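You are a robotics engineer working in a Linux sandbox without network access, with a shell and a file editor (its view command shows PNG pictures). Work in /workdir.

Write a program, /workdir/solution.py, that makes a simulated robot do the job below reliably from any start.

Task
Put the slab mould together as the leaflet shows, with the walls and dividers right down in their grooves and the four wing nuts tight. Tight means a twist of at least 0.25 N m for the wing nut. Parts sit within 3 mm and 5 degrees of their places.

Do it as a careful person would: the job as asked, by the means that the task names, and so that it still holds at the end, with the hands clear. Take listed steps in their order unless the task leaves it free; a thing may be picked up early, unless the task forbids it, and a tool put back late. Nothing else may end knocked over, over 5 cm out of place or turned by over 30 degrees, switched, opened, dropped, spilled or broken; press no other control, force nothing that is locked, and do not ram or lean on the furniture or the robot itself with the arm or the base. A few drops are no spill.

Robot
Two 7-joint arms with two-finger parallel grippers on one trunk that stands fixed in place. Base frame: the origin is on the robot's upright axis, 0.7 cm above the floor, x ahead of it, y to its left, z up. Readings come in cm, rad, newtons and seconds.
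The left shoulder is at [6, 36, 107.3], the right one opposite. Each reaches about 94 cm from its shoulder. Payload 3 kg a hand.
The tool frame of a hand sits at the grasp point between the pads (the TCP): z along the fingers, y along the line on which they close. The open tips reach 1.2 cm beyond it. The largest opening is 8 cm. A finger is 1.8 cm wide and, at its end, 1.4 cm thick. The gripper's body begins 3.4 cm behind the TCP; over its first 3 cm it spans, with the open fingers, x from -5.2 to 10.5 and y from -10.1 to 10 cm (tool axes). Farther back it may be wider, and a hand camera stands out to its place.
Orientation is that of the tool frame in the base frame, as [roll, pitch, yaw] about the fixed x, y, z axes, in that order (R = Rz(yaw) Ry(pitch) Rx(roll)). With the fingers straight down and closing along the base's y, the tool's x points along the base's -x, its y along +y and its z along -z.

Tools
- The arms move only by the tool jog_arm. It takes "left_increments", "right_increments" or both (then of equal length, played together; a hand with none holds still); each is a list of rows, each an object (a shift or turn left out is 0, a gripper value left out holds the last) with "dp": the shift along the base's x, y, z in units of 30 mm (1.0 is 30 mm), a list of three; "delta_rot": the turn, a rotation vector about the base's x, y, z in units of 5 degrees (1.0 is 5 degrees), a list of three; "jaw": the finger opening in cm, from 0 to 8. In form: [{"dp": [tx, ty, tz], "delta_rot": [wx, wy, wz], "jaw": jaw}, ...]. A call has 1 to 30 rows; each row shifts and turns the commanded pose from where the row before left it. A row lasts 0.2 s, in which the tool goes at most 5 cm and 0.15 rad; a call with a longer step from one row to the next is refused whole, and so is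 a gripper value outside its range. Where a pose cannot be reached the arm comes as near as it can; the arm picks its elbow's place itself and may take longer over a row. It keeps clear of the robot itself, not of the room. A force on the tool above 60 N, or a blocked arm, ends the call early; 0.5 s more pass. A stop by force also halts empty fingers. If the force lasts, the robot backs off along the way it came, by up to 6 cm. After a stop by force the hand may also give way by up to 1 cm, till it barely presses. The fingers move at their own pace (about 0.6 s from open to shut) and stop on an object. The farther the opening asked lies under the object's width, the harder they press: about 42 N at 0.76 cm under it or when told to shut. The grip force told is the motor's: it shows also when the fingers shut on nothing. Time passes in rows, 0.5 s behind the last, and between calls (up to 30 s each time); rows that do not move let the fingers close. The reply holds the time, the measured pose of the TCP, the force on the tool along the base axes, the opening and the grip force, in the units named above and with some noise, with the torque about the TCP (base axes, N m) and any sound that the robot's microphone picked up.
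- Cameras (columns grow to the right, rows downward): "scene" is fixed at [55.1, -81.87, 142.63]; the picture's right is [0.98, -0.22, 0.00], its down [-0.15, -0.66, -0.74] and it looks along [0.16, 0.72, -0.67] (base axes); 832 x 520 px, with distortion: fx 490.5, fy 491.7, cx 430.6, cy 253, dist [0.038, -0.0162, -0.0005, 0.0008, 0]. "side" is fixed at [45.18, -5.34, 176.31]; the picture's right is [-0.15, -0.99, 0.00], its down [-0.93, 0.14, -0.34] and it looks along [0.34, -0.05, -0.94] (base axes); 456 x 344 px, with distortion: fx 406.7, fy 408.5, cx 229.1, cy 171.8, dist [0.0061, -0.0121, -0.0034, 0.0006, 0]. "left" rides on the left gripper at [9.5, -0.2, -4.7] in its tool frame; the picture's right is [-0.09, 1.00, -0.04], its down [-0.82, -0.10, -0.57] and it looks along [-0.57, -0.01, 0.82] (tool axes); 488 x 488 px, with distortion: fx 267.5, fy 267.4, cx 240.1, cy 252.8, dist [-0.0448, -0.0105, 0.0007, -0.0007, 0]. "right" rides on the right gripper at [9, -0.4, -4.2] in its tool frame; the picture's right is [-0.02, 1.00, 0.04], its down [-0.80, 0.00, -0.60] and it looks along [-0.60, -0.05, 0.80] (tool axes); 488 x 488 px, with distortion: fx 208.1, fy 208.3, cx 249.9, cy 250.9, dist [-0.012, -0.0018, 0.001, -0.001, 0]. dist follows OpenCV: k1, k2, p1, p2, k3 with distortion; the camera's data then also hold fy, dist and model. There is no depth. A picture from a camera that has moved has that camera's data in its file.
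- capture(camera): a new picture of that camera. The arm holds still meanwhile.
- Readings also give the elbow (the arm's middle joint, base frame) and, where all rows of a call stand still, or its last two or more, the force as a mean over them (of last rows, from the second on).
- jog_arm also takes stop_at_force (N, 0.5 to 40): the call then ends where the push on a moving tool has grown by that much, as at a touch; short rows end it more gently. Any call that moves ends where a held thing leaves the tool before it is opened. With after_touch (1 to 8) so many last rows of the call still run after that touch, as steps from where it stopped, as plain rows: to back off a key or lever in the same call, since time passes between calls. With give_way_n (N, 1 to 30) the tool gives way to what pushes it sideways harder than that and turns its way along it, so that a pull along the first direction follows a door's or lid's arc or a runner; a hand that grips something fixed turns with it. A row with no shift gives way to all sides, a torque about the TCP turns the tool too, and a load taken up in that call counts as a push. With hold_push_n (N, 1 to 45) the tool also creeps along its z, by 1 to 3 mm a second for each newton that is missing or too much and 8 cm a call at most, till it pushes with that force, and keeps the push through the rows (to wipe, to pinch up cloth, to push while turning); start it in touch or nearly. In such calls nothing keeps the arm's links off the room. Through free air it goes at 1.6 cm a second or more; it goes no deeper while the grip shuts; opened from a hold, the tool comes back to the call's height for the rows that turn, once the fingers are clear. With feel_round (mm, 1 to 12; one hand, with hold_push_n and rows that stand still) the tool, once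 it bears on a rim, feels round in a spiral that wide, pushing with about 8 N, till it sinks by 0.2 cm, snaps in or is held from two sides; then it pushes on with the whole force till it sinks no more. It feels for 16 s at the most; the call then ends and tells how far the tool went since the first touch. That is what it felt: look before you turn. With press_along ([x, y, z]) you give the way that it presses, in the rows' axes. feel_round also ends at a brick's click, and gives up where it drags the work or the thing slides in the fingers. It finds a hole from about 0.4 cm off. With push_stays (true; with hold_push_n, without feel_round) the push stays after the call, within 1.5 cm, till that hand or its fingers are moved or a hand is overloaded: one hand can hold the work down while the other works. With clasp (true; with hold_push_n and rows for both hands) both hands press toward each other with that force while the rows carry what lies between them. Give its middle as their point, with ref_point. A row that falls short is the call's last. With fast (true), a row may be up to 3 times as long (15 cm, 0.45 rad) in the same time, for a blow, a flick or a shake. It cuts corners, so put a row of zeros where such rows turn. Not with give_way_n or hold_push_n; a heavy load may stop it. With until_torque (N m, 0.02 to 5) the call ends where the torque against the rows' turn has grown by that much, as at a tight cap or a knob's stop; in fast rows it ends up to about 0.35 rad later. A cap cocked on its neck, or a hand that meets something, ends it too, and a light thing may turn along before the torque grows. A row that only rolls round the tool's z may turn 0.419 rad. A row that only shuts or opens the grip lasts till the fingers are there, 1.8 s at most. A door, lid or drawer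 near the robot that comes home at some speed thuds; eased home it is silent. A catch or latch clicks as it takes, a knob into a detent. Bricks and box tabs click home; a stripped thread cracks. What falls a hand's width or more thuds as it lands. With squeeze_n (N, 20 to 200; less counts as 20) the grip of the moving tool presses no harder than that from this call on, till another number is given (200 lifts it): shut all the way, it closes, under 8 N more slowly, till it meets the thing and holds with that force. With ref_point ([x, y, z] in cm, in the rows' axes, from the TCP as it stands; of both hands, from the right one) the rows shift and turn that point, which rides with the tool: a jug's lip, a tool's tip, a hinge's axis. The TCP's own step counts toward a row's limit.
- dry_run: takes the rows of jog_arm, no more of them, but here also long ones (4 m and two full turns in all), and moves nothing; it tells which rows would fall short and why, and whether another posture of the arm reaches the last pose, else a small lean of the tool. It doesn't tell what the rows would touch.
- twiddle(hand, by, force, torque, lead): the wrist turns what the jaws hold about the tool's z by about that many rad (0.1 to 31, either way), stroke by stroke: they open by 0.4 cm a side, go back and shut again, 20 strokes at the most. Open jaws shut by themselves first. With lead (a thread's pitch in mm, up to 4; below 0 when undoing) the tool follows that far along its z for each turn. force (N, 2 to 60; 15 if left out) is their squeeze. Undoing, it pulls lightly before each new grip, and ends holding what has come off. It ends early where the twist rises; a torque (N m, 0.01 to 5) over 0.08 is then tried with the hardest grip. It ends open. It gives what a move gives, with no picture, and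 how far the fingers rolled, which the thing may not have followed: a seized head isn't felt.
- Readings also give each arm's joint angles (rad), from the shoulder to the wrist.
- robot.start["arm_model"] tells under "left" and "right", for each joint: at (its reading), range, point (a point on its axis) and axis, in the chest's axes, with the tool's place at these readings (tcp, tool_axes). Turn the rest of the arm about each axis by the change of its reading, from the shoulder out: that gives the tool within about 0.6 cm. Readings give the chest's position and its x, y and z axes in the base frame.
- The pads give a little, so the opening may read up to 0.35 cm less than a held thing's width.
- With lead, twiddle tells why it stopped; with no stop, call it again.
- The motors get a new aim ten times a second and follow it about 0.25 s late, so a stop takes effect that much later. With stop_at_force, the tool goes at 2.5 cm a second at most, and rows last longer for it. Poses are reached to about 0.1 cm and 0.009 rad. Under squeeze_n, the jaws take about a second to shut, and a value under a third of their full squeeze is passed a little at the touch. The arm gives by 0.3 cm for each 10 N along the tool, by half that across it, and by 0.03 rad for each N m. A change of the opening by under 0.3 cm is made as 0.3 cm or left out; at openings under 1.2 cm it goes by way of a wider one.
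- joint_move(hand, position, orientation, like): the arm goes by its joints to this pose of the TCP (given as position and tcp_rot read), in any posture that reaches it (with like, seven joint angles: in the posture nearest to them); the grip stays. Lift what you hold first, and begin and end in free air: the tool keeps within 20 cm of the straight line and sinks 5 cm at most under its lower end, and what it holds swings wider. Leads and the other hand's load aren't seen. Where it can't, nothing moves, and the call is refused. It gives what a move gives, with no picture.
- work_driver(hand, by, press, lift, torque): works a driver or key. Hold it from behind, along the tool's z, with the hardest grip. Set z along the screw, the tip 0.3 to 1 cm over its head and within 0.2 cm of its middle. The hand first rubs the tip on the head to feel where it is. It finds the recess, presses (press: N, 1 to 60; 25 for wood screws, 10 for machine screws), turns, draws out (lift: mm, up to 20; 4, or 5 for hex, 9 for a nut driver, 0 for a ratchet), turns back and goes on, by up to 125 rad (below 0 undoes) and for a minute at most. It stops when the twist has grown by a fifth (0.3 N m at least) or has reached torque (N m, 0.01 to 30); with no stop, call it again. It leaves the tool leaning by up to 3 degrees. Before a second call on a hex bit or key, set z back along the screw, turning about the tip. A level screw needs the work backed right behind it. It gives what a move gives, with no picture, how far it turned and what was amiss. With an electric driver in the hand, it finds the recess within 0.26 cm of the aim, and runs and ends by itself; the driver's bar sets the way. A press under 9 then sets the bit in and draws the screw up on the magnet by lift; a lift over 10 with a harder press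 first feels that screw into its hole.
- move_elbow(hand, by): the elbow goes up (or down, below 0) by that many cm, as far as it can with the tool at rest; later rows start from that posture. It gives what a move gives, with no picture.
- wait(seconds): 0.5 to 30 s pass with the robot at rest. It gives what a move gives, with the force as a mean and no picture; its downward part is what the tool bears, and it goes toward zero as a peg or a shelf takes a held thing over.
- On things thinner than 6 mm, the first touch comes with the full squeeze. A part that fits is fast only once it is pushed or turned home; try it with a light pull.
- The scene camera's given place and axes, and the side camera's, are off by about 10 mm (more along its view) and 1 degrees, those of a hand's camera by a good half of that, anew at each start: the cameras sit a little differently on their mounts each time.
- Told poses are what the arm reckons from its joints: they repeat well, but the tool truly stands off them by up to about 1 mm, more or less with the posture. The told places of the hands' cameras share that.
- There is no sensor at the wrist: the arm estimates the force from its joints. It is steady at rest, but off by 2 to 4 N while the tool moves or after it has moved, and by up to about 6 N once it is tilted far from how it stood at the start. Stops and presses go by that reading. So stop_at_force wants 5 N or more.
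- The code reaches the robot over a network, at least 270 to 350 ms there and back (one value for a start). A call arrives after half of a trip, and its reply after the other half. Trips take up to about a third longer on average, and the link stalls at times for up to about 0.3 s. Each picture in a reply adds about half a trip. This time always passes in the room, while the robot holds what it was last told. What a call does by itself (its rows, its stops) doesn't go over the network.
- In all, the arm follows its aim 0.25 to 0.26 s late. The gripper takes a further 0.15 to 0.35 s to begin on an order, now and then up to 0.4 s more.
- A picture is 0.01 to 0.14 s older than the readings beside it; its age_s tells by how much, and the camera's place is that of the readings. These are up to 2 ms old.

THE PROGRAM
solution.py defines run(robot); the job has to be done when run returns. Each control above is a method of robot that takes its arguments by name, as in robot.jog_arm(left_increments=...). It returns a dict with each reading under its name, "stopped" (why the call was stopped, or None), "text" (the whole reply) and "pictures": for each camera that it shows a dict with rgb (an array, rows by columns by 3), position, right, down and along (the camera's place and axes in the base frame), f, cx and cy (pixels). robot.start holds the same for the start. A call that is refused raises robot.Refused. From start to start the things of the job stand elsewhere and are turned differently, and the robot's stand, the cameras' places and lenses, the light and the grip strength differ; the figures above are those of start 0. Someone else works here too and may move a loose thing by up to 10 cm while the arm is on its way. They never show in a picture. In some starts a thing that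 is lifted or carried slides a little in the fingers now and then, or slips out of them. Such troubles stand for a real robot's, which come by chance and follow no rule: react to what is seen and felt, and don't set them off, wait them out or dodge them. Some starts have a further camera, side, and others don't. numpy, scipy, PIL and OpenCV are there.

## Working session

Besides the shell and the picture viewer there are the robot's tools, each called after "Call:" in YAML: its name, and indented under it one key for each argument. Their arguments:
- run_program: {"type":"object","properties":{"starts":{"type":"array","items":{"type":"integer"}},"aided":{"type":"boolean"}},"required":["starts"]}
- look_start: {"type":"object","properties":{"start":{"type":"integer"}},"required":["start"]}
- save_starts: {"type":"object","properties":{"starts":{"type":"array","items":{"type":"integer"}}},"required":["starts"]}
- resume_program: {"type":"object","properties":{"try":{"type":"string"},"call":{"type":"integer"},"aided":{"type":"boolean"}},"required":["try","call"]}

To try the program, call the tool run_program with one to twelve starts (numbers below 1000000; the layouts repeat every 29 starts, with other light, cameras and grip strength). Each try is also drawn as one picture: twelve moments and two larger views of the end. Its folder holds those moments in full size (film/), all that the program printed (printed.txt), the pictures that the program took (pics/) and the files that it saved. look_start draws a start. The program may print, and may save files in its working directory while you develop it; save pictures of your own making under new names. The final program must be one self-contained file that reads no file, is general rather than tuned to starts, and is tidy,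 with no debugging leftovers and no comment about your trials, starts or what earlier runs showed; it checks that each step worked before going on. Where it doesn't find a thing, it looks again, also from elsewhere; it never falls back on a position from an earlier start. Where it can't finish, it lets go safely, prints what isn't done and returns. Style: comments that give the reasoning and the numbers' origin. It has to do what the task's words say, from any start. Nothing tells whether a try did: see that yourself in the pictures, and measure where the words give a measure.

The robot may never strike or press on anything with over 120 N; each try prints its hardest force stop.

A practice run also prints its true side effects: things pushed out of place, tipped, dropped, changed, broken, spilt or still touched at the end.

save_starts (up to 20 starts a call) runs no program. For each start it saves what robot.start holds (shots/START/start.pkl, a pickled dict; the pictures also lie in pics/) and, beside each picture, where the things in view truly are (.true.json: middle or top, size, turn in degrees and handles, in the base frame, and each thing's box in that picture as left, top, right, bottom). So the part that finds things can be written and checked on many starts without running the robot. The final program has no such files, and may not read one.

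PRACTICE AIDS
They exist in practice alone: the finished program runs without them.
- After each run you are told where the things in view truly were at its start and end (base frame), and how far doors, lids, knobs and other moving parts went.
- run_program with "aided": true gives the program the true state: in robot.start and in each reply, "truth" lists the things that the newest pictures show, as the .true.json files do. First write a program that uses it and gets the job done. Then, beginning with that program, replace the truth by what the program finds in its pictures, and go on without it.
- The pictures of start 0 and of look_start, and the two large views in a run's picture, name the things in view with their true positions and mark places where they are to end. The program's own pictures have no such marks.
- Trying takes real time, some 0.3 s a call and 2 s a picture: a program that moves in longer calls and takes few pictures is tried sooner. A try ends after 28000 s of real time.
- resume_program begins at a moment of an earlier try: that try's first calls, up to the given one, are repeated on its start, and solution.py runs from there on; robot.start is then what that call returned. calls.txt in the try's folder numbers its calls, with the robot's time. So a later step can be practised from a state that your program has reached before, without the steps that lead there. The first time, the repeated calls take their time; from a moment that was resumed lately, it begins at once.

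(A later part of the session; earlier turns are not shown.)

```bash
cd /workdir && cat src/b3_search.py
```

```text
# --------------------------------------------------------------------------
# Finding things
# --------------------------------------------------------------------------

BOARD = 0.78   # the boards on which the parts are laid out raise them by this much
ARM_ERROR = (0.02, 0.02, 0.02, 0.05, 0.05, 0.05)   # of a told pose, between nearby postures
CAMERA_ERROR = (0.05, 0.05, 0.05, 0.12, 0.12, 0.12)   # with what calibration leaves of the mount's
MATERIALS = {"long wall": "pale wood", "short wall": "pale wood", "white divider": "white",
             "blue divider": "blue", "clamp bar": "dark wood", "wing nut": "brass"}


class Grid:
    """A level raster onto which pictures are laid. Only what lies at the raster's
    height falls on the same cells in every picture."""

    def __init__(self, middle, half, cell):
        self.cell = cell
        self.axes = [np.arange(m - h, m + h, cell) for m, h in zip(middle, np.broadcast_to(half, 2))]

    def points(self, height):
        return np.stack(np.broadcast_arrays(self.axes[0][:, None], self.axes[1], height), -1)

    def layers(self, views, material, height, bodies=(), steep=0.5):
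        """Each view's likeness on the raster; NaN where it is hidden or seen too flat."""
        points = self.points(height)
        skip = max(1, round(0.75 / self.cell))
        sparse = points[skip // 2::skip, skip // 2::skip]
        layers = [np.full(points.shape[:2], np.nan, np.float32)]
        for view in views:
            seen = unit(view.pose[:3, 3] - sparse)[..., 2] > steep
            seen[seen] = view.sees(sparse[seen], bodies, 0.3)
            seen = np.pad(seen, (0, 1)).repeat(skip, 0).repeat(skip, 1)[:len(points), :points.shape[1]]
            if seen.any():
                window = ndimage.find_objects(seen.astype(int))[0]
                layer = layers[0].copy()
                layer[window] = sample(view.likeness(material), view.project(points[window]))
                layers.append(np.where(seen, layer, np.nan))
        return np.array(layers)

    def agreed(self, layers, share, least=2):
        """The value that all but this share of the views reach; 0 where too few look."""
        count = np.isfinite(layers).sum(0)
        rank = np.rint(share * (count - 1)).astype(int).clip(0)
        return np.where(count >= least, np.take_along_axis(np.sort(layers, axis=0), rank[None], 0)[0], 0)

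    def rectangles(self, image, length, width, flank, step=2):
        """Places where a rectangle stands out from all four flanks, best first,
        as (merit, x, y, yaw)."""
        rows, columns = np.nonzero(image > 0.2)
        if len(rows) * self.cell ** 2 < 0.3 * length * width:
            return []
        middle = np.array([rows.min() + rows.max(), columns.min() + columns.max()]) / 2
        half = int(np.hypot(np.ptp(rows), np.ptp(columns)) / 2 + 4 / self.cell)
        long, wide, band = (2 * int(size / self.cell / 2) + 1 for size in (length, 0.9 * width, flank))
        found = []
        for yaw in range(0, 180, step):
            spin = turn(yaw * Z)[:2, :2]
            to_image = np.c_[spin, middle - spin @ (half, half)]
            turned = cv2.warpAffine(np.float32(image), to_image[::-1], (2 * half, 2 * half),
                                    flags=cv2.WARP_INVERSE_MAP | cv2.INTER_LINEAR)
            merit = cv2.blur(turned, (long, wide))
            for axis, size, kernel, weight in ((0, width, (long, band), 0.6), (1, length, (band, wide), 0.4)):
                outer, away = cv2.blur(turned, kernel), round((size + flank) / 2 / self.cell) + 1
                merit -= weight * np.maximum(np.roll(outer, away, axis), np.roll(outer, -away, axis))
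            for row, column in np.argwhere((merit > 0.12) & (merit == cv2.dilate(merit, np.ones((wide + 4, long))))):
                at = to_image @ (column, row, 1) * self.cell + (self.axes[0][0], self.axes[1][0])
                found.append((float(merit[row, column]), *at, yaw))
        best = []
        for place in sorted(found, reverse=True):
            if len(best) < 5 and all(np.hypot(place[1] - b[1], place[2] - b[2]) > 1.2 for b in best):
                best.append(place)
        return best

    def lookup(self, image, points):
        index = [np.rint((points[..., k] - axis[0]) / self.cell).astype(int).clip(0, len(axis) - 1)
                 for k, axis in enumerate(self.axes)]
        return image[tuple(index)]


def colour_share(body, views, others, unseen=0.0):
    """How well the body's upper faces show its material, in the worst stretch of its length."""
    upward = (body.shape.normals @ body.pose[2, :3]).max(1) > 0.6
    inset = (body.shape.points - 0.15 * body.shape.normals.sum(1))[upward]
    points = apply(body.pose, inset) + 0.1 * Z
    stretches = int(body.shape.size[0] / 4) + 1
    stretch = ((inset[:, 0] / body.shape.size[0] + 0.5) * stretches).astype(int)
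    hits, counts = np.zeros((2, stretches))
    for view in views:
        seen = view.sees(points, [b for b in others if b is not body], 0) & (unit(view.pose[:3, 3] - points)[:, 2] > 0.4)
        if seen.any():
            likeness = sample(view.likeness(MATERIALS[body.kind]), view.project(points[seen])[None])[0]
            hits += np.bincount(stretch[seen], likeness > 0.25, stretches)
            counts += np.bincount(stretch[seen], minlength=stretches)
    return (hits / counts.clip(1))[counts > 6].min() if (counts > 6).mean() > 0.4 else unseen


def find_floor(views, heights):
    """The base's white floor, roughly: a bright rectangle in a frame of red wood."""
    grid, found = Grid((75, 0), (35, 55), 0.75), []
    for height in heights:
        image = grid.agreed(grid.layers(views, "floor", height, steep=0.35), 0.5, least=1)
        found += [(*place, height) for place in grid.rectangles(image, 20.7, 14.8, 2.5, step=5)[:1]]
    merit, x, y, yaw, height = max(found, default=(0,) * 5)
    return pose((x, y, height), turn(yaw * Z)) if merit > 0.7 else None


def find_mould(mould, views, others):
    """The mould's rough pose after it was moved: where its rim and walls fall on wood
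    and a band around it does not."""
    grid = Grid(mould.centre[:2], 35, 0.5)
    wood = grid.agreed(grid.layers(views, "dark wood", mould.centre[2], others, steep=0.25) - 0.5, 0.3, least=1)
    spots = Grid((0, 0), (17, 14), 0.7).points(0).reshape(-1, 3)
    beyond = (abs(spots[:, :2]) - mould.shape.high[:2]).max(1)
    spots, weights = spots[abs(beyond) < 2], -np.sign(beyond[abs(beyond) < 2])
    shifts = Grid((0, 0), 13, 0.5).points(0).reshape(-1, 3)
    found = []
    for spin in range(-30, 31, 3):
        turned = nudged(mould.pose, (0, 0, 0, 0, 0, spin))
        merits = grid.lookup(wood, apply(turned, spots) + shifts[:, None]) @ weights
        found.append((merits.max(), shifted(turned, shifts[merits.argmax()])))
    return max(found, key=lambda f: f[0])[1]


def calibrate(views, rough):
    """Fit one camera's mount, and the floor's place and size, to the floor's outline.

    The mounts sit up to 1.5 cm and 1 degree off their told places, far more than
    the grooves forgive. The base lies flat, so its tilt is not left free.
    """
    floor = Body("floor", Shape(SOLIDS["floor"], 0.98, above=-0.05), rough)
    free, mount = {floor: (2, 2, 2, 0, 0, 5, 0.04)}, (0.5, 0.5, 0.8, 0.5, 0.5, 0.5)
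    refine(free, views, [], mount, reaches=(40, 25, 15, 8, 5), dark=1.0)
    refine(free, views, [], mount, ARM_ERROR, reaches=(3, 2, 2))
    if edge_share(floor, views, []) < 0.85:
        raise Trouble("the pictures of the base do not agree")
    patch = apply(floor.pose, Grid((0, 0), (8, 5), 1.0).points(0).reshape(-1, 3))
    views[0].arm.white = np.median(np.concatenate(
        [sample(view.light, view.project(patch)[None])[0][view.sees(patch)] for view in views]), axis=0)
    for view in views:
        view.materials.clear()
    return floor


def resting(body, shift=0.3, spin=2.0):
    """The spread for a fit in which a body may shift, but turn about the upright only."""
    return (shift, shift, shift, *spin * abs(body.pose[2, :3]))


def look_alikes(body):
    """The poses with the same outline: grooves on the other face, slots the other way up."""
    flips = {"long wall": Z, "short wall": Z, "white divider": X, "blue divider": X}
    return [body] + ([body.at(body.pose @ pose(rotation=turn(180 * flips[body.kind])))] if body.kind in flips else [])


def cut_darkness(body, views, others):
    """How much darker the pictures are in the body's grooves or slots than beside them."""
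    at, beside = {"long wall": (11.25, 1.3), "short wall": (2.617, 0.9),
                  "white divider": (3.617, 0.9), "blue divider": (2.617, 0.9)}[body.kind]
    if "wall" in body.kind:
        spots = [(0.62, z) for z in (-1, 0.5, 2)] + [(0.36, z) for z in (-2.82, 2.82)] * 3
    else:
        way = 1 if body.kind == "white divider" else -1
        spots = [(y, way * z) for y in (-0.22, 0.22) for z in (0.5, 1.2, 1.9)] + [(0, way * 2.47)] * 3
    spots = np.array([(x, y, z) for x in (-at, at) for y, z in spots])
    points = apply(body.pose, (spots[:, None] + np.outer((0, -beside, beside), X)) * body.shape.scale)
    ratios = []
    for view in views:
        seen = view.sees(points.reshape(-1, 3), [body, *others], 0).reshape(-1, 3).all(1)
        if seen.any():
            colours = np.log(sample(view.light, view.project(points[seen])) + 0.01)
            # A slot goes right through and may show something brighter behind it.
            steps = colours[:, 1:] - colours[:, :1]
            ratios += list((steps.mean(2) if "wall" in body.kind else abs(steps).max(2)).min(1))
    return sum(ratios) / (len(ratios) + 3)


def prism(kind, outline, low, high, spacing=2.0):
    """An upright body over the convex hull of an outline."""
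    outline = np.asarray(outline, float)
    corners = [(*corner, z) for corner in outline[ConvexHull(outline).vertices] for z in (low, high)]
    return Body(kind, Shape([corners], spacing=spacing), pose())


class Bench:
    """The table: its height and outline, the room's wall, the leaflet and the boards."""

    def __init__(self, views, base):
        self.height = base.corners[:, 2].min()
        self.middle = np.array([*base.centre[:2], self.height])
        self.grid = Grid((80, 0), (40, 85), 0.5)
        cells, bare = self.grid.points(self.height), self.shows("table", views, 0.8) > 0.5
        labels, _ = ndimage.label(ndimage.binary_opening(bare, iterations=3))
        top = cells[(labels > 0) & (np.bincount(labels.ravel())[labels] > 400)][:, :2]
        if not len(top):
            raise Trouble("the table is not in view")
        hull = ConvexHull(top)
        self.outline = hull.equations
        lengths = np.linalg.norm(np.diff(top[hull.simplices], axis=1)[:, 0], axis=1)
        self.axes = turn(heading(-self.outline[np.argmax(lengths * (self.outline[:, 0] < -0.9))]) * Z)
        # The table stands in a corner: a wall of the room rises at its left end.
        left = (top @ self.axes[:2, 1]).max()
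        self.room = Body("room", Shape([box(400, (left - 1, left + 50), 400)], spacing=500), pose(rotation=self.axes))
        # Supports are modelled a little low, so that what rests on them is clear of them.
        corners = cv2.boxPoints(cv2.minAreaRect(np.float32(top)))
        self.fixtures = [self.room, prism("table", corners, self.height - 3, self.height - 0.4, 500)]
        # The leaflet is the one broad white thing behind the base; it stands about 30 high.
        depth, aside, _ = np.moveaxis((cells - base.centre) @ self.axes, 2, 0)
        behind = (depth > ((base.corners - base.centre) @ self.axes[:, 0]).max()) & (abs(aside) < 30)
        behind &= ~bare & (self.inside(cells) > 0)
        paper = ndimage.binary_dilation(behind & (self.shows("white", views, 0.5) > 0.3), iterations=10, mask=behind)
        labels, count = ndimage.label(ndimage.binary_opening(paper, iterations=3))
        if count:
            foot = cells[labels == np.bincount(labels[labels > 0]).argmax()][:, :2]
            self.fixtures.append(prism("leaflet", foot, self.height, self.height + 30))

    def shows(self, material, views, share):
        return self.grid.agreed(self.grid.layers(views, material, self.height, steep=0.3), share, least=1)

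    def inside(self, points):
        """How far points lie within the table's outline."""
        return -(points[..., :2] @ self.outline[:, :2].T + self.outline[:, 2]).max(-1)

    def boards(self, views, mould):
        """The broad things besides mould and leaflet that cover the table."""
        cells = self.grid.points(self.height + 0.5)
        covered = self.grid.agreed(1 - self.grid.layers(views, "table", self.height + BOARD), 0.2) > 0.5
        covered &= self.inside(cells) > 0
        for body in self.fixtures + [mould]:
            covered[covered] = body.outside(cells[covered]) > 0.7
        labels, count = ndimage.label(ndimage.binary_opening(covered, np.ones((9, 9))))
        outlines = [np.float32(cells[labels == k + 1][:, :2]) for k in range(count)]
        return [prism("board", cv2.boxPoints(cv2.minAreaRect(outline)), self.height - 1, self.height + BOARD - 0.4, 0.5)
                for outline in outlines if len(outline) > 800]


def unexplained(grid, views, material, support, height, others, bench):
    """Where nearly all views show the material at this height over a support,
    within the table and where no known thing stands."""
    layers = grid.layers(views, material, support + height - 0.1, others, steep=0.6)
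    if material in ("white", "blue"):   # a divider's top is under two cells wide: allow a cell's error
        layers = layers * 0 + ndimage.maximum_filter(np.nan_to_num(layers), (1, 3, 3))
    image = grid.agreed(layers, 0.15)
    feet = grid.points(support + 0.2)[image > 0.05]
    image[image > 0.05] *= np.all([bench.inside(feet) > 0] + [b.outside(feet) > 0.1 for b in others], axis=0)
    return image


def find_slab(thing, views, others, bench, grid, supports, rolls=(0,)):
    """The best place for a wall, divider or bar that is not among `others`, or None.

    Its upper face is searched at the height it would have on each support, standing
    (roll 0) or lying (roll 90); the edges then confirm and refine what was found.
    """
    places = []
    for support, roll in itertools.product(supports, rolls):
        length, width, height = abs(turn(roll * X) @ thing.shape.size)
        image = unexplained(grid, views, MATERIALS[thing.kind], support, height, others, bench)
        places += [(merit, pose((x, y, support + height / 2), turn(yaw * Z) @ turn(roll * X)))
                   for merit, x, y, yaw in grid.rectangles(image, length, width, 0.7)]
    best, best_merit = None, 0.0
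    for merit, place in sorted(places, key=lambda p: -p[0])[:10]:
        if merit * 0.9 > best_merit:
            body = thing.at(place)
            hunt(body, views, others, resting(body, 0.25, 1.0))
            refine({body: resting(body)}, views, others, reaches=(3, 2, 2))
            edges, colour = edge_share(body, views, others), colour_share(body, views, others)
            if edges > 0.4 and colour > 0.5 and merit * edges * colour > best_merit and body.gap(others) > -0.15:
                best, best_merit = body, merit * edges * colour
    if best and best.kind != "clamp bar":
        best = max(look_alikes(best), key=lambda b: cut_darkness(b, views, others))
        refine({best: resting(best)}, views, others, reaches=(2, 2))
    return best


def find_nut(thing, views, others, bench, grid, supports):
    """The most distinct nut that is not among `others`, or None."""
    spots = []
    for support in supports:
        image = ndimage.gaussian_filter(unexplained(grid, views, "brass", support, 0.9, others, bench), 0.6 / grid.cell)
        peaks = (image > 0.15) & (image == ndimage.maximum_filter(image, round(3 / grid.cell)))
        spots += zip(image[peaks], grid.points(support + 0.8)[peaks])
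    for _, spot in sorted(spots, key=lambda s: -s[0])[:6]:
        nut, merit = fit_nut(thing, spot, views, others)
        if merit > 0.0 and nut.gap(others) > -0.3:
            return nut
    return None


def fit_nut(thing, spot, views, others):
    """The nut near a spot, and how well it fits. Glints make edges on brass unreliable,
    so the pose is the one whose outline sinks best into the brass of all views."""
    around = spot + np.array(box(2.0, 2.0, (0, 0.8)))
    depths = []
    for view in views:
        if unit(view.pose[:3, 3] - spot)[2] > 0.4 and view.sees(around, others).all():
            brass = view.likeness("brass") > 0.5
            pixel = np.linalg.norm(np.diff(view.project(spot + np.outer((0, 1), view.pose[:3, 0])), axis=0))
            depth = ndimage.distance_transform_edt(brass) - ndimage.distance_transform_edt(~brass) + 0.5 - brass
            depths.append((view, np.float32(ndimage.gaussian_filter(depth, 0.7) / pixel), pixel))
    if len(depths) < 2:
        return thing, -1.0
    depths = sorted(depths, key=lambda d: -d[2])[:6]

    def poses(states):
        """A state is x, y, z, yaw, the tip about the wings' line and the roll about the bore."""
        return Rotation.from_euler("ZXZ", states[:, 3:], degrees=True).as_matrix(), states[:, :3]

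    def merits(states):
        rotations, places = poses(states)
        points = np.einsum("sij,pj->spi", rotations, thing.shape.corners) + places[:, None]
        sunk = np.array([sample(depth, view.project(points)) for view, depth, _ in depths])
        return 1 - np.log1p(((0.25 - sunk).clip(0) / 0.2) ** 2).mean((0, 2))

    random, results = np.random.default_rng(0), []
    for tip, roll in ((0, 0), (90, 12)):
        states = np.array([(*spot, yaw, tip, 0) for yaw in range(0, 360, 10)])
        for width in (1, 0.6, 0.4, 0.25, 0.15, 0.1, 0.05):
            jumps = random.normal(size=(600, 6)) * (0.3, 0.3, 0.4, 15, 0, roll) * width
            states = np.vstack([states, states[random.integers(len(states), size=600)] + jumps])
            states = states[np.argsort(-merits(states))[:15]]
        results.append((merits(states[:1])[0], pose(states[0, :3], poses(states[:1])[0][0])))
    merit, place = max(results, key=lambda r: r[0])
    return thing.at(place), merit
```

```bash
cd /workdir && cat src/c_arm.py src/d_scene.py
```

```text
# --------------------------------------------------------------------------
# Arms
# --------------------------------------------------------------------------

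STRIDE = 2.4        # cm a row: slow enough that an unforeseen knock stays under 120 N
LINK_RADIUS = 7.0
ELBOW_RADIUS = 11.0   # the joint's housing stands this far out from its told place


class Arm:
    """One arm: what it can reach, and moves between absolute poses.

    jog_arm takes steps from the last commanded pose, so that pose (`aim`) is
    tracked here and tied to the measured one again whenever a call ends early.
    """

    def __init__(self, robot, name, readings):
        self.robot, self.name, self.readings = robot, name, readings
        self.side = 1 if name == "left" else -1
        self.model = model = {key: np.array(value, float) for key, value in robot.start["arm_model"][name].items()}
        self.chest, joints = np.array(robot.start["chest position"], float), model["point"]
        self.shoulder = self.chest + joints[0]
        self.upper = np.linalg.norm(joints[3] - joints[0])
        self.fore = np.linalg.norm(joints[4] - joints[3])
        self.offset = 8.8    # wrist centre to the roll axis (arm_model)
        self.length = 20.7   # from there along the roll axis to the TCP
        self.roll_range = np.sort(self.side * np.degrees(model["range"][6]))
        self.aim = self.pose
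        self.camera = View(robot.start["pictures"][name], self, [])
        self.camera.told = inverse(self.pose) @ self.camera.told
        self.mount = np.zeros(6)       # true camera pose relative to the told one
        self.white = np.full(3, 0.6)   # how the camera shows white
        self.load = None               # the held body, posed in the tool frame
        self.other = None

    def read(self, what):
        return np.array(self.readings[f"{self.name}_{what}"], float)

    @property
    def pose(self):
        return pose(self.read("position"), Rotation.from_euler("xyz", self.read("tcp_rot")).as_matrix())

    @property
    def opening(self):
        return float(self.read("gripper_width"))

    def chain(self, joints):
        """The tool's pose, and each joint's place and axis, at these joint angles (rad)."""
        frame, places, axes = pose(self.chest), [], []
        for point, axis, angle in zip(self.model["point"], unit(self.model["axis"]), joints - self.model["at"]):
            places.append(apply(frame, point))
            axes.append(frame[:3, :3] @ axis)
            spin = turn(np.degrees(angle) * axis)
            frame = frame @ pose(point - spin @ point, spin)
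        return frame @ pose(self.model["tcp"], self.model["tool_axes"].T), np.array(places), np.array(axes)

    def track(self, joints, tool, twist=None):
        """The joint angles for a nearby pose, found as jog_arm does: by the least joint
        motion. `twist` fixes the third joint, the one that swings the elbow sideways."""
        joints, free = joints.copy(), np.ones(7)
        if twist is not None:
            joints[2], free[2] = twist, 0
        for _ in range(2 if twist is None else 4):
            here, places, axes = self.chain(joints)
            rates = np.c_[np.cross(axes, here[:3, 3] - places) / 100, axes].T * free   # m and rad
            error = np.r_[(tool - here)[:3, 3] / 100, np.radians(rotvec_of(tool[:3, :3] @ here[:3, :3].T))]
            joints += rates.T @ np.linalg.solve(rates @ rates.T + 1e-4 * np.eye(6), error)
        return joints

    def twisted(self, way):
        """Postures with the tool where it is and the elbow ever farther to one side.
        In steps of 0.3 rad the tool strays by under 0.7 while the joints go over."""
        postures = [self.read("joint angles")]
        tool = self.chain(postures[0])[0]
        while way * postures[-1][2] < 0.5:
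            postures.append(self.track(postures[-1], tool, postures[-1][2] + 0.3 * way))
            if abs(postures[-1] - postures[-2]).max() > 0.6 or np.any(np.prod(self.model["range"].T - postures[-1], axis=0) > -0.3):
                return postures[1:-1]
        return postures[1:]

    def adopt(self, postures):
        place = {"position": self.read("position").tolist(), "orientation": self.read("tcp_rot").tolist()}
        for joints in postures:
            _q=self.read('joint angles') #D
            self.readings.update(self.robot.joint_move(hand=self.name, like=joints.tolist(), **place))
            if abs(self.read('joint angles')-joints).max()>.25 or self.readings['stopped']: log('  ADOPT',_q,joints,self.read('joint angles'),self.readings['stopped']) #D
            self.aim = self.pose

    def posture(self, tool):
        """Spare reach, wrist bend, roll, wrist centre and forearm for a pose, elbow up."""
        axis = tool[:3, 2]
        flange = tool[:3, 3] - self.length * axis
        forearm = unit(flange - self.shoulder)
        for _ in range(4):
            outward = unit(forearm - (forearm @ axis) * axis)
            wrist = flange - self.offset * outward
            span = np.linalg.norm(wrist - self.shoulder)
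            along = (wrist - self.shoulder) / span
            cosine = min(1.0, (span ** 2 + self.fore ** 2 - self.upper ** 2) / (2 * span * self.fore))
            forearm = cosine * along - np.sqrt(1 - cosine ** 2) * unit(Z - along[2] * along)
        bend = np.degrees(np.arctan2(forearm @ outward, forearm @ axis))
        roll = np.degrees(np.arctan2(np.cross(outward, tool[:3, 0]) @ axis, -outward @ tool[:3, 0]))
        return self.upper + self.fore - span, bend, wrapped(roll, self.roll_range.mean()), wrist, forearm

    def reaches(self, tool, spare=1.2):
        """Clear of the stretched or folded elbow, the straight wrist and the roll stops."""
        left_over, bend, roll = self.posture(tool)[:3]
        return (spare < left_over < 42 and 15 < bend < 150
                and self.roll_range[0] + 8 < roll < self.roll_range[1] - 8)

    def bodies(self, tool, opening=None):
        """The hand and what it holds, at this pose."""
        held = [self.load.at(tool @ self.load.pose)] if self.load else []
        return gripper(tool, self.opening if opening is None else opening) + held

    def balls(self, tool):
        """Centres of balls of LINK_RADIUS that cover the wrist and the forearm."""
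        wrist, forearm = self.posture(tool)[3:]
        return np.vstack([apply(tool, np.outer((-17, -24), Z)), wrist - np.outer(range(0, 40, 8), forearm)])

    def room(self, tool, other_tool):
        """Distance to the other arm, counted up to 6."""
        mine, its = self.balls(tool), self.other.balls(other_tool)
        least = np.linalg.norm(mine[:, None] - its, axis=2).min() - 2 * LINK_RADIUS
        if np.linalg.norm(tool[:3, 3] - other_tool[:3, 3]) < 36:
            hand, other_hand = self.bodies(tool), self.other.bodies(other_tool)
            least = min(least, *(b.gap(other_hand, 6.0) for b in hand),
                        *(b.outside(its).min() - LINK_RADIUS for b in hand),
                        *(b.outside(mine).min() - LINK_RADIUS for b in other_hand))
        return min(least, 6.0)

    def route(self, start, goal):
        """Poses along a straight line, rolling the way that avoids the roll stop."""
        ends = []
        for tool in (start, goal):
            tilt = swing(-Z, tool[:3, 2])
            yaw = heading(-(turn(-tilt) @ tool[:3, 0]))
            roll, wrist = self.posture(tool)[2:4]
            ends.append(np.r_[tool[:3, 3], tilt, wrapped(yaw, roll + heading(wrist - self.shoulder))])
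        change = ends[1] - ends[0]
        count = int(max(np.linalg.norm(change[:3]) / STRIDE, (np.linalg.norm(change[3:6]) + abs(change[6])) / 8.0)) + 1
        states = [ends[0] + change * k / count for k in range(1, count + 1)]
        return [pose(s[:3], turn(s[3:6]) @ hand_pose(s[:3], s[6])[:3, :3]) for s in states]

    def line(self, goal, step):
        """Poses from the aim straight to a nearby goal, `step` cm a row."""
        distance, angle = apart(self.aim, goal)
        count = int(max(distance / step, angle / 6.0)) + 1
        return [between(self.aim, goal, k / count) for k in range(1, count + 1)]

    def rows(self, path):
        # The robot rounds each step to 0.01 cm; rounding the poses instead keeps that from adding up.
        return [{"dp": ((b[:3, 3].round(2) - a[:3, 3].round(2)) / 3.0).tolist(),
                 "delta_rot": (rotvec_of(b[:3, :3] @ a[:3, :3].T) / 5.0).tolist()}
                for a, b in zip([self.aim] + path, path)]

    def send(self, rows, **options):
        reply = self.robot.jog_arm(**{self.name + "_increments": rows}, **options)
        self.readings.update(reply)
        return reply["stopped"]

    def stopped_on(self, path):
        """After a stop the command lies on the path, as far along as the tool got."""
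        here = self.pose
        steps = [between(a, b, share) for a, b in zip([self.aim] + path, path) for share in np.linspace(0, 1, 11)]
        nearest = min(steps, key=lambda p: np.dot(apart(p, here), (1.0, 0.2)))
        distance, angle = apart(nearest, here)
        self.aim = nearest if distance < 0.25 and angle < 2.0 else here

    def follow(self, path, jaw=None, **options):
        """Play a list of poses; returns why the move stopped early, or None."""
        for first in range(0, len(path), 30):
            piece = path[first:first + 30]
            rows = self.rows(piece)
            if jaw is not None:
                rows[0]["jaw"] = float(jaw)
            stopped = self.send(rows, **options)
            if stopped:
                self.stopped_on(piece)
                return stopped
            self.aim = piece[-1]
        return None

    def slide(self, goal, step=1.5, **options):
        return self.follow(self.line(goal, step), **options)

    def settle(self, goal, within=0.07):
        """Go to a nearby pose in free air as exactly as the arm can."""
        for _ in range(2):
            self.aim = self.pose
            if np.any(np.greater(apart(self.aim, goal), (within, 5 * within))) and self.slide(goal, 0.7):
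                raise Trouble(f"the {self.name} hand was stopped")
        self.aim = self.pose

    def lower(self, depth, step=0.4, force=6.0):
        """Go straight down till something is touched; returns how much of the way is left."""
        goal = shifted(self.aim, -depth * Z)
        self.slide(goal, step, stop_at_force=force)
        return self.pose[2, 3] - goal[2, 3]

    def wiggle(self, start, frame, width, drop, **options):
        """Sink from a pose while sweeping across a frame's y axis, more slowly along its x
        axis and a little about the upright. The fits have about 0.1 of play, which is no
        more than the arm's own error; this way an edge finds its groove and stays in it."""
        phases = np.linspace(0, 2 * np.pi, 29)
        path = [pose(start[:3, 3] + frame[:3, :3] @ (0.8 * width * np.sin(t), width * np.sin(3.5 * t), -drop * t / phases[-1]),
                     turn(2.5 * width * np.sin(2 * t) * Z) @ start[:3, :3]) for t in phases]
        return self.follow([start] + path, **options)

    def spin(self, angle, step=23.0, **options):
        """Turn about the upright; clockwise, which tightens, for an angle above 0.
        A row that only rolls may turn 24 degrees."""
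        count = int(abs(angle) / step) + 1
        return self.follow([pose(self.aim[:3, 3], turn(-angle * k / count * Z) @ self.aim[:3, :3])
                            for k in range(1, count + 1)], **options)

    def lift(self, height):
        return self.slide(shifted(self.aim, height * Z), 1.0)

    def force(self):
        """The force on the tool at rest."""
        self.send([{}] * 2)
        return self.read("ft_force")

    def grip(self, opening, **options):
        self.send([{"jaw": float(opening)}], **options)

    def look(self):
        hands = gripper(self.pose, self.opening)[:2] + gripper(self.other.pose, self.other.opening)
        if self.load and self.load.kind == "wing nut":
            hands.append(self.bodies(self.pose)[-1])
        return View(self.robot.capture(camera=self.name)["pictures"][self.name], self, hands)

    def imagine(self, tool, other_tool):
        """The view, without its picture, that the camera would have at this pose."""
        view = copy.copy(self.camera)
        view.told, view.hands = tool @ self.camera.told, gripper(tool, 8)[:2] + gripper(other_tool, 2)
        return view

    def watching(self, target, yaw, dip, distance):
        """The pose that looks at a target along `yaw`, `dip` below level. The part of
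        the picture that the fingers leave free lies about 24 degrees off the tool's axis."""
        tool = hand_pose((0, 0, 0), yaw, 90 - dip - 24)
        return shifted(tool, target - distance * (turn(yaw * Z) @ turn(dip * Y))[:, 0] - apply(tool, self.camera.told[:3, 3]))




# --------------------------------------------------------------------------
# What stands where, and moving among it
# --------------------------------------------------------------------------

KIT = {"long wall": 2, "short wall": 2, "white divider": 2, "blue divider": 2, "clamp bar": 2, "wing nut": 4}


class Scene:
    """Both arms and everything known about the table."""

    def __init__(self, robot):
        self.robot, readings = robot, dict(robot.start)
        self.arms = left, right = Arm(robot, "left", readings), Arm(robot, "right", readings)
        left.other, right.other = right, left
        self.bench = self.mould = None
        # Until it has been seen, the room's wall is taken to be an elbow's width from the shoulder.
        self.room = Body("room", Shape([box(400, (16, 60), 400)], spacing=500), pose(left.shoulder))
        self.fixtures, self.boards, self.loose = [], [], []
        self.placed = []   # parts that are in, posed in the mould's frame
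        self.shapes, self.surveyed = {}, False

    def things(self, but=()):
        return [b for b in self.fixtures + self.boards + [self.mould] + self.loose if b is not None and b not in but]

    def clearance(self, arm, tool, opening=None, but=(), enough=2.0):
        things = self.things(but)
        return min([body.gap(things, enough) for body in arm.bodies(tool, opening)]
                   + [thing.outside(arm.balls(tool)).min() - LINK_RADIUS for thing in things])

    def way(self, arm, start, goal, opening=None, mind_other=False):
        """A free path: up as far as needed, across and down again; or None. With
        `mind_other` it also keeps off the other arm, bowing out round it if need be."""
        level, other = max(start[2, 3], goal[2, 3]), arm.other.pose
        room = min(3.0, arm.room(start, other) - 0.5)
        if mind_other and arm.room(goal, other) < room:
            return None
        away = unit(((start + goal)[:3, 3] / 2 - other[:3, 3]) * (1, 1, 0))
        for bow, height in itertools.product((0, 6, 14) if mind_other else (0,), (-np.inf, *(level + np.arange(0, 17, 2)))):
            up, over = (shifted(p, max(0, height - p[2, 3]) * Z) for p in (start, goal))
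            across = [up] + arm.route(up, over)
            if bow:
                middle = shifted(across[len(across) // 2], bow * away)
                across = [up] + arm.route(up, middle) + arm.route(middle, over)
            checked = [up] + across[:0:-1] + [between(a, b, 0.5) for a, b in zip(across, across[1:])]
            # The corners come twice, so that the lagging arm does not cut them.
            path = arm.route(start, up) + across + [over] + arm.route(over, goal)
            if (all(arm.reaches(p, 0.6) for p in across)
                    and all(self.clearance(arm, p, opening, enough=1.5) >= 1.5 for p in checked)
                    and not (mind_other and any(arm.room(p, other) < room for p in path))):
                return path
        return None

    def mind_elbow(self, arm, path):
        """Left to itself the elbow wanders sideways from move to move, toward the room's
        wall or the other arm. Where need be, swing it to suit the path that lies ahead."""
        def risk(joints):
            worst = 0.0
            for tool in path[1::2] + path[-1:]:
                joints = arm.track(joints, tool)
                to_wall = self.room.outside(arm.chain(joints)[1][3:4])[0]
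                worst = max(worst, abs(joints[2]) + 0.3 * max(0, ELBOW_RADIUS + 4 - to_wall))
            return worst

        now = risk(arm.read("joint angles"))
        if now > 0.75:
            options = [(risk(postures[k]) + 0.1 * k, postures[:k + 1])
                       for postures in map(arm.twisted, (-1, 1)) for k in range(len(postures))]
            least, postures = min(options, key=lambda o: o[0], default=(now, []))
            log('  elbow',arm.name,now,least,len(postures)) #D
            if least < now - 0.15:
                with contextlib.suppress(self.robot.Refused):
                    arm.adopt(postures)

    def travel(self, arm, goal, opening=None):
        arm.aim, widest = arm.pose, max(arm.opening, opening or 0)
        if np.all(np.less(apart(arm.aim, goal), (0.3, 1.5))) and (opening is None or abs(opening - arm.opening) < 0.1):
            return
        path = self.way(arm, arm.aim, goal, widest, True)
        if path is None and not arm.other.load:
            retreat = self.way(arm.other, arm.other.pose, self.rest(arm.other), None, True)
            if retreat:
                self.park(arm.other)
                path = self.way(arm, arm.aim, goal, widest, True)
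        if path is None:
            raise Trouble(f"no free way for the {arm.name} hand")
        # Elbow and fingers move only once the hand has risen out into the free.
        free = next(k for k, tool in enumerate([arm.aim] + path) if self.clearance(arm, tool, widest, enough=1.5) >= 1.5)
        stopped = arm.follow(path[:free])
        if not stopped:
            self.mind_elbow(arm, path[free:])
            stopped = arm.follow(path[free:], jaw=opening)
        if stopped or apart(arm.pose, goal)[0] > 1.0:
            raise Trouble(f"the {arm.name} hand did not arrive: {stopped}")
        arm.aim = arm.pose

    def rest(self, arm):
        """A pose out of the other arm's way: near the trunk, as far out as the room allows."""
        for out in (50, 45, 40):
            tool = hand_pose((45, arm.side * out, arm.shoulder[2] - 8))
            if self.room.outside(apply(tool, box(20, 22, (-25, 0)))).min() > 3:
                return tool
        return hand_pose((47, arm.side * 34, arm.shoulder[2] - 8))

    def park(self, arm):
        if apart(arm.pose, self.rest(arm))[0] > 2:
            self.travel(arm, self.rest(arm))

    def look_at(self, arm, sights):
        """Pictures for (target, yaw, dip, distance) sights, each from as near that
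        pose as the arm safely gets; one that it can't get near is left out."""
        views = []
        for sight in sights:
            wanted = arm.watching(*sight)
            home = unit((self.rest(arm)[:3, 3] * (1.3, 0.6, 1) - wanted[:3, 3]) * (1, 1, 0.5))
            for tool in (shifted(wanted, back * home) for back in range(16)):
                if arm.reaches(tool, 1.5) and self.clearance(arm, tool, 8) >= 2 and self.way(arm, arm.pose, tool, 8):
                    self.travel(arm, tool, 8)
                    views.append(arm.look())
                    break
        return views

    def find_base(self):
        """Find the base and, on its floor, the kit's size and both cameras' true mounts."""
        left, right = self.arms
        hands = left.shoulder[2] - 8
        views = {left: [], right: []}
        self.park(right)
        for asides in ((18, 2), (28, 10, -6)):
            views[left] += self.look_at(left, [((75, y, hands - 26), 0, 62, 36) for y in asides])
            rough = find_floor(views[left], np.arange(hands - 38, hands - 12, 2.0))
            if rough is not None:
                break
        else:
            raise Trouble("the base was not found")
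        # Until the parts are known, keep above the studs, the highest thing of the kit.
        self.fixtures = [Body("ceiling", Shape([box(200, 200, (-9, STUD_TOP))], spacing=500), rough)]
        floors = []
        for arm in self.arms:
            # The mount shows only against changes of the hand's yaw, lean and distance.
            sights = [(rough[:3, 3], arm.side * yaw, dip, distance) for yaw, dip, distance in
                      ((40, 55, 25), (0, 33, 27), (-30, 60, 20), (-40, 88, 25), (-90, 40, 25), (-140, 65, 27))]
            views[arm] += self.look_at(arm, sights)
            floors.append(calibrate(views[arm], floors[0].pose if floors else rough))
            self.park(arm)
        scale = np.mean([floor.shape.scale for floor in floors])
        self.shapes = {kind: Shape(SOLIDS[kind], scale, 0.25 if kind == "wing nut" else 0.5) for kind in SIZES}
        self.mould = Body("base", self.shapes["base"], between(floors[0].pose, floors[1].pose, 0.5))
        return views[left] + views[right]

    def sweep(self, arm, asides):
        """Pictures of one half of the table, from its front and from over its middle."""
        front, across = self.bench.axes[:, 0], self.bench.axes[:, 1] * arm.side
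        spots = [self.bench.middle + aside * across for aside in asides]
        views = self.look_at(arm, [(spot - 9 * front, 0, 68, 30) for spot in spots]
                             + [(spot + 2 * front, 180, 85, 26) for spot in spots[::-1]])
        self.park(arm)
        return views

    def survey(self):
        views = self.find_base()
        self.bench = Bench(views, self.mould)
        self.fixtures, self.room = self.fixtures + self.bench.fixtures, self.bench.room
        swept = [view for arm in self.arms for view in self.sweep(arm, (17, 28, 39))]
        self.bench = Bench(views + swept, self.mould)
        self.fixtures, self.room = self.bench.fixtures, self.bench.room
        self.boards = self.bench.boards(swept, self.mould)
        self.update(swept)
        self.surveyed = True

    def missing(self):
        known = [b.kind for b in self.loose + self.placed + [arm.load for arm in self.arms if arm.load]]
        return [kind for kind, count in KIT.items() for _ in range(count - known.count(kind))]

    def update(self, views):
        """Forget the parts that these pictures show gone, and search for all that are missing."""
        log('update',[(b.kind[:7],round(float(colour_share(b, views, self.things(), unseen=9)),2)) for b in self.loose]) #D
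        self.loose = [b for b in self.loose if colour_share(b, views, self.things(), unseen=1.0) > 0.4]
        grid, supports = Grid((72, 0), (32, 72), 0.25), self.bench.height + np.array([0, BOARD])
        for kind in self.missing():
            finder = find_nut if kind == "wing nut" else find_slab
            found = finder(Body(kind, self.shapes[kind], None), views, self.things(), self.bench, grid, supports)
            log('  found',kind,found and (found.centre.round(2),round(heading(found.pose[:3,0])),found.pose[2,:3])) #D
            if found:
                self.loose.append(found)

    def search_table(self):
        """Look the whole table over again."""
        views = [view for arm in self.arms for view in self.sweep(arm, (5, 17, 29, 41))]
        self.locate_mould(views)
        self.boards = self.bench.boards(views, self.mould)
        self.update(views)

    def locate_mould(self, views, others=()):
        """The mould stands loose on the table, so it is measured anew whenever it matters."""
        others = self.loose + list(others)
        for wide in (False, True):
            mould = self.mould.at(self.mould.pose)
            if wide:
                mould.pose = find_mould(mould, views, others)
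            hunt(mould, views, others, (0.5, 0.5, 0, 0, 0, 2))
            refine({mould: (0.3, 0.3, 0.05, 0, 0, 1)}, views, others, trim=ARM_ERROR)
            log('mould',(inverse(self.mould.pose)@mould.pose)[:3,3],edge_share(mould, views, others)) #D
            if edge_share(mould, views, others) > 0.4:
                self.mould.pose = mould.pose
                return
        raise Trouble("the mould is not where it was")

    def inspect(self, arm, part):
        """Look at a part from near by; returns the pictures."""
        yaw = wrapped(2 * heading(part.pose[:3, 0])) / 2
        if part.kind == "wing nut":
            sights = [(part.centre, arm.side * way, dip, 18) for way, dip in ((30, 60), (-30, 85), (-100, 60))]
        else:
            distance = 12 + 0.45 * part.shape.size[0]
            sights = [(part.centre, yaw + arm.side * way, dip, distance) for way, dip in ((0, 62), (-90, 92), (-90, 66))]
        views = self.look_at(arm, sights)
        self.update(views)
        if part in self.loose and len(views) > 1:
            others = self.things(but=[part])
            if part.kind == "wing nut":
                found, merit = fit_nut(part, part.centre, views, others)
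                log('nut fit',merit,merit>0 and (found.centre-part.centre,found.pose[2,:3])) #D
                part.pose = found.pose if merit > 0 else part.pose
            else:
                _b=part.pose #D
                hunt(part, views, others, (1.0, *resting(part, 0.15, 0.5)[1:]))
                refine({part: resting(part)}, views, others, reaches=(3, 2, 2))
                log('slab fit',(inverse(_b)@part.pose)[:3,3],edge_share(part,views,others)) #D
        return views

    def add_to_mould(self, kind, slot):
        self.placed.append(Body(kind, self.shapes[kind], slot))
        solids = [apply(b.pose, corners) for b in self.placed for corners in b.shape.solids]
        self.mould.shape = Shape(self.shapes["base"].solids + solids)
        return self.placed[-1]
```

```bash
cd /workdir && cat src/e_handling.py
```

```text
# --------------------------------------------------------------------------
# Picking up and setting down
# --------------------------------------------------------------------------

# `grasp` is the tool's pose in the part's frame, `goal` the pose the part is to get.
Plan = collections.namedtuple("Plan", "cost arm part grasp opening goal")


def grasps(part):
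    """Grasps from above as (cost, grasp), the plainest first."""
    low, high = part.corners[:, 2].min(), part.corners[:, 2].max()
    if part.kind == "wing nut":
        # Over the middle of the wings' outer edges, down to just above the support.
        centre, offsets, depths, leans = apply(part.pose, 0.3 * Z), (0,), (9,), (0, 10, 15, -15, -30)
        yaws = [quarter + off for quarter in range(0, 360, 90) for off in (0, -15, 15, -30, 30)]
    else:
        reach = part.shape.size[0] / 2 - 0.6
        centre, offsets, yaws = part.centre, np.linspace(-reach, reach, 2 * int(reach / 1.2) + 1), (0, 180)
        depths, leans = (1.2, 0.3), (0, -10, 10, -20, 20, -28, 28, -36, -44)
    flat = high - low < 2.5   # far-leaning pads would hold it by a corner only
    frame, found = pose((*centre[:2], 0), turn(heading(part.pose[:3, 0]) * Z)), []
    for offset, yaw, lean, depth in itertools.product(offsets, yaws, leans[:5] if flat else leans, depths[:1] if flat else depths):
        tips = 1.2 * np.cos(np.radians(lean)) + 0.9 * abs(np.sin(np.radians(lean)))
        tool = frame @ hand_pose((offset, 0, max(high - depth, low + tips + 0.2)), yaw, lean)
        cost = (0.3 * abs(offset) + 0.08 * offset ** 2 + (0.2 if flat else 0.08) * abs(lean)
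                + 0.15 * abs(wrapped(4 * yaw) / 4) + (depth < 1))
        found.append((cost, inverse(part.pose) @ tool))
    return sorted(found, key=lambda f: f[0])


def span(part, grasp):
    """The opening at which the pads meet the part."""
    return 2 * abs(apply(inverse(grasp), part.shape.corners)[:, 1]).max()


def strain(arm, tool):
    """A cost that grows as the arm nears full stretch or a roll stop; infinite out of reach."""
    if not (arm.reaches(tool) and arm.reaches(shifted(tool, 9 * Z))):
        return np.inf
    spare, _, roll = arm.posture(tool)[:3]
    return max(0.0, 3.0 - spare) + max(0.0, abs(roll - arm.roll_range.mean()) - 100) / 50


def by_wing_tips(grasp):
    """Whether a grasp on a nut that lies on its side can stand it up: the pads close
    square to the bore, and the hand leans toward the wings' side."""
    return abs(grasp[2, 1]) < 0.1 and grasp[2, 2] < -0.1


@contextlib.contextmanager
def supposing(part, other_pose):
    true_pose, part.pose = part.pose, other_pose
    try:
        yield
    finally:
        part.pose = true_pose


class Handler(Scene):
    """Plans and does the moves that bring a part from one place to another."""

    def hand_gap(self, arm, tool, opening, part):
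        """Room around the fingers at this pose. The bulk of the hand, whose
        place is less sure, needs 0.5 more."""
        fingers, *bulk = gripper(tool, opening)
        things = self.things(but=[part])
        return min(fingers.gap(things), *(b.gap(things, 1.5) - 0.5 for b in bulk),
                   *(thing.outside(arm.balls(tool)).min() - LINK_RADIUS for thing in things))

    def plan(self, part, arms, goals, allowed=lambda grasp: True, useful=lambda: True):
        """The cheapest way to bring the part to one of the (cost, pose) goals, or None.
        `useful` is asked with the part at a goal, and tells if the work can go on from there."""
        @functools.lru_cache(maxsize=None)
        def leads_on(k):
            with supposing(part, goals[k][1]):
                return useful()

        best = Plan(np.inf, *[None] * 5)
        for (cost, grasp), arm in itertools.product(grasps(part), arms):
            tool = part.pose @ grasp
            if cost >= best.cost or not allowed(grasp):
                continue
            cost += strain(arm, tool)
            if cost >= best.cost or min(b.gap([part]) for b in gripper(tool, 8)[1:]) < 0.4:
                continue
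            # Share the free room between the fingers' insides and outsides.
            play = next((p for p in (0.7, 0.45, 0.3, 0.2, 0.12) if cost + 1.2 / p < best.cost
                         and self.hand_gap(arm, tool, span(part, grasp) + 2 * p, part) >= min(p, 0.3) - 0.05), None)
            if play is None:
                continue
            cost, opening = cost + 1.2 / play, span(part, grasp) + 2 * play
            for total, k in sorted((cost + extra + strain(arm, goal @ grasp), k) for k, (extra, goal) in enumerate(goals)
                                   if cost + extra < best.cost):
                if total < best.cost and self.hand_gap(arm, goals[k][1] @ grasp, opening, part) > 0 and leads_on(k):
                    best = Plan(total, arm, part, grasp, opening, goals[k][1])
        return best if best.arm else None

    def pick(self, plan):
        arm, part = plan.arm, plan.part
        tool = part.pose @ plan.grasp
        log('pick',arm.name,part.kind,pp(tool),'off',plan.grasp[:3,3],'open',plan.opening,'cost',plan.cost) #D
        rise = part.corners[:, 2].max() + 2.5 - tool[2, 3]
        self.travel(arm, shifted(tool, rise * Z), plan.opening)
        arm.settle(shifted(tool, rise * Z))
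        # Someone may have moved the part while the hand was on its way.
        there = colour_share(part, [arm.look()], self.things(), unseen=1.0)
        log('  there',there,'opening',arm.opening) #D
        if there < 0.4:
            self.loose.remove(part)
            raise Trouble(f"the {part.kind} has moved")
        left = arm.lower(rise)
        if left > 0.3:
            raise Trouble(f"the fingers met something above the {part.kind}")
        if np.ptp(part.corners[:, 2]) < 1.8 and abs(part.pose[2, 2]) < 0.5:
            # What lies on its side is gripped very low: find the support by touch.
            arm.lower(0.5, 0.1, 5.0)
            arm.lift(0.06)
        arm.grip(0.0)
        log('  left',left,'grip',arm.opening,'span',span(part,plan.grasp),'dz',arm.pose[2,3]-tool[2,3],arm.read('ft_force')) #D
        # The pads give, so the opening reads up to 0.35 under the true width.
        slack = 1.2 if part.kind == "wing nut" else 0.4
        if not max(0.15, span(part, plan.grasp) - slack) < arm.opening < span(part, plan.grasp) + 0.25:
            arm.grip(plan.opening)
            raise Trouble(f"the fingers missed the {part.kind}")
        self.loose.remove(part)
        # Closing centres the part and lines it up; along the pads it stays as it stood.
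        held = inverse(plan.grasp)
        held[[0, 2], 3] = (inverse(arm.pose) @ part.pose)[[0, 2], 3]
        arm.load, arm.load_width, arm.load_origin = part.at(held), arm.opening, part.pose

    def check_load(self, arm):
        if arm.opening < max(0.12, arm.load_width - 0.5):
            kind, arm.load = arm.load.kind, None
            raise Trouble(f"the {kind} slipped out of the fingers")

    def carry(self, arm, goal):
        self.travel(arm, goal @ inverse(arm.load.pose))
        self.check_load(arm)

    def release(self, arm):
        """Let go of the load and rise clear of it; returns it where it was left."""
        part, arm.load = arm.load.at(arm.pose @ arm.load.pose), None
        arm.grip(min(8.0, arm.opening + 1.2))
        arm.lift(part.corners[:, 2].max() + 3 - arm.pose[2, 3])
        return part

    def set_down(self, arm, goal):
        self.carry(arm, shifted(goal, 2 * Z))
        left = arm.lower(3.8, 0.25, 5.0)
        log('  set down',pp(arm.pose),'left',left-1.8,arm.read('ft_force')) #D
        arm.lift(0.05)
        part = self.release(arm)
        if part.pose[2, 2] > 0.8:   # it rocks onto its foot
            foot = apply(part.pose, part.shape.low * Z) * (1, 1, 0) + part.at(goal).corners[:, 2].min() * Z
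            part.pose = pose(foot - part.shape.low * Z, turn(swing(part.pose[:3, 2], Z)) @ part.pose[:3, :3])
        self.loose.append(part)

    def free_spots(self, arm, part, avoid=()):
        """Plain, level patches on the table or a board with room for the part, as
        (point, yaw), the roomiest first. A nut's patch has room for a leaning hand too."""
        across = arm.side * self.bench.axes[:, 1]
        near = self.bench.middle + (self.bench.inside(self.bench.middle) - 10).clip(None, 15) * -self.bench.axes[:, 0]
        views = self.look_at(arm, [(near + aside * across, 0, 70, 28) for aside in (18, 30, 42)])
        self.update(views)
        grid, found = Grid(near[:2] + 28 * across[:2], (18, 30), 0.5), []
        things = [b for b in self.things(but=[part]) if b.kind not in ("table", "board")] + list(avoid)
        patch = (Grid((3, 0), (5.2, 2.2), 0.5) if part.kind == "wing nut" else
                 Grid((0, 0), (part.shape.size[0] / 2 + 0.5, 2.2), 0.5)).points(0).reshape(-1, 3)
        for rise in (0, BOARD):
            cells = grid.points(self.bench.height + rise)
            plain = grid.agreed(grid.layers(views, "plain", cells[0, 0, 2], things), 0.4, least=1) > 0.5
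            green = grid.agreed(grid.layers(views, "table", cells[0, 0, 2], things), 0.5, least=1) > 0.5
            plain &= (green == (rise == 0)) & (self.bench.inside(cells) > 1.5)
            spots = [s for s in cells[::3, ::3][plain[::3, ::3]] if strain(arm, hand_pose(s + 3 * (X + Z))) == 0]
            for spot, yaw in itertools.product(spots, range(0, 360, 30)):
                if grid.lookup(plain, spot + patch @ turn(yaw * Z).T).all():
                    along = spot + 0.5 * Z + np.outer(np.linspace(-0.5, 0.5, 9), turn(yaw * Z) @ (part.shape.size * X))
                    room = min(b.outside(along).min() * (3 if b.kind == "wing nut" else 1) for b in things)
                    found += [(min(room, 12) - 0.05 * np.linalg.norm(spot - part.centre), spot, yaw)] * int(room > 2.5)
        spots = []
        for _, spot, yaw in sorted(found, key=lambda f: -f[0]):
            alike = [np.linalg.norm(spot - other) for other, other_yaw in spots if other_yaw == yaw]
            if len(alike) < 5 and min(alike, default=9) > 4:
                spots.append((spot, yaw))
        log('free spots',len(found),len(spots),spots[:2]) #D
        return spots

    def plan_aside(self, part, arm, spots, useful):
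        """The plan that stands a part on one of the spots. Where a nut that lies on its
        side has no room for that, the plan lays it where it has."""
        lying = part.kind == "wing nut" and part.pose[2, 2] < 0.9
        roll = heading(part.pose[2, 1::-1]) if lying else 0

        def goals(tips, yaws):
            found = []
            for (rank, (spot, spot_yaw)), yaw, tip in itertools.product(enumerate(spots), yaws, tips):
                rotation = turn((spot_yaw + yaw) * Z) @ turn(tip * X) @ turn(roll * Z)
                found.append((0.05 * rank + 0.3 * (tip - tips[0]), pose(spot - (part.shape.corners @ rotation[2]).min() * Z, rotation)))
            return found

        def stand_up():
            # Near the table the hand can lean through 65 degrees only, but a nut let
            # go 25 or 30 degrees from upright rocks onto its foot (it topples at 42).
            return self.plan(part, [arm], goals((25, 30), (-90,)), by_wing_tips)

        if lying:
            return stand_up() or self.plan(part, [arm], goals((90,), (0, 90, 180, 270)), useful=stand_up)
        return self.plan(part, [arm], goals((0,), (0, 90) if part.kind == "wing nut" else (0,)), useful=useful)

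    def move_aside(self, parts, avoid=(), useful=lambda part: True):
        """Bring the first of these parts that can be moved to a place with room around it."""
        arm = self.nearest_arm(parts[0].centre)
        spots = self.free_spots(arm, parts[0], avoid)
        for part in parts:
            plan_now = functools.partial(self.plan_aside, part, arm, spots, functools.partial(useful, part))
            if part in self.loose and (part is parts[-1] or plan_now()):
                self.inspect(arm, part)
                plan = part in self.loose and plan_now()
                if plan:
                    log('aside',part.kind,'to',plan.goal[:3,3],plan.goal[2,:3],pp(plan.goal@plan.grasp)) #D
                    self.pick(plan)
                    self.set_down(arm, plan.goal)
                    return
        raise Trouble(f"found no way to move the {parts[0].kind}")

    def shove(self, part):
        """Push a standing slab 3.5 along itself, so that its end juts out past a
        neighbour that stands too near for a finger. Returns whether there was a way to."""
        low, options = part.corners[:, 2].min(), []
        for arm, way, yaw, lean, aside in itertools.product(self.arms, (0, 180), (0, 90, 180, 270), (0, 20), (0, -0.5, 0.5, -1, 1)):
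            frame = pose((*part.centre[:2], low), turn((heading(part.pose[:3, 0]) + way) * Z))
            half_depth, half_width = (1.5, 0.9) if yaw % 180 else (1.2, 1.4)   # of the shut fingertips
            start = frame @ hand_pose((-part.shape.size[0] / 2 - half_depth - 0.7, aside, 4.0), yaw, lean)
            push = frame[:3, 0] * 3.5
            tools = [shifted(start, share * push) for share in (0, 0.6, 1.2)]
            if abs(aside) < half_width - 0.3 and all(self.hand_gap(arm, tool, 0, part) > 0.25 for tool in tools):
                hits = [b for b in self.things(but=[part]) if part.at(shifted(part.pose, push)).gap([b]) < 0.05]
                options.append((sum(strain(arm, tool) for tool in tools) + abs(aside) + 0.1 * lean
                                + sum(3 if b.kind == "wing nut" else np.inf for b in hits), arm, tools, push))
        cost, arm, tools, push = min(options, key=lambda o: o[0], default=(np.inf,) * 4)
        log('shove',part.kind,cost,cost<np.inf and pp(tools[0])) #D
        if cost == np.inf:
            return False
        self.travel(arm, shifted(tools[0], 5 * Z), 0)
        if arm.lower(5) < 0.3:
            arm.slide(tools[-1], 0.3, stop_at_force=10)
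            part.pose = shifted(part.pose, push * ramp(apart(arm.pose, tools[0])[0], 0.7, 4.2))
            arm.slide(shifted(arm.aim, -0.2 * push))
        arm.lift(5)
        return True

    def nearest_arm(self, point):
        return min(self.arms, key=lambda arm: np.linalg.norm(point - arm.shoulder))
```

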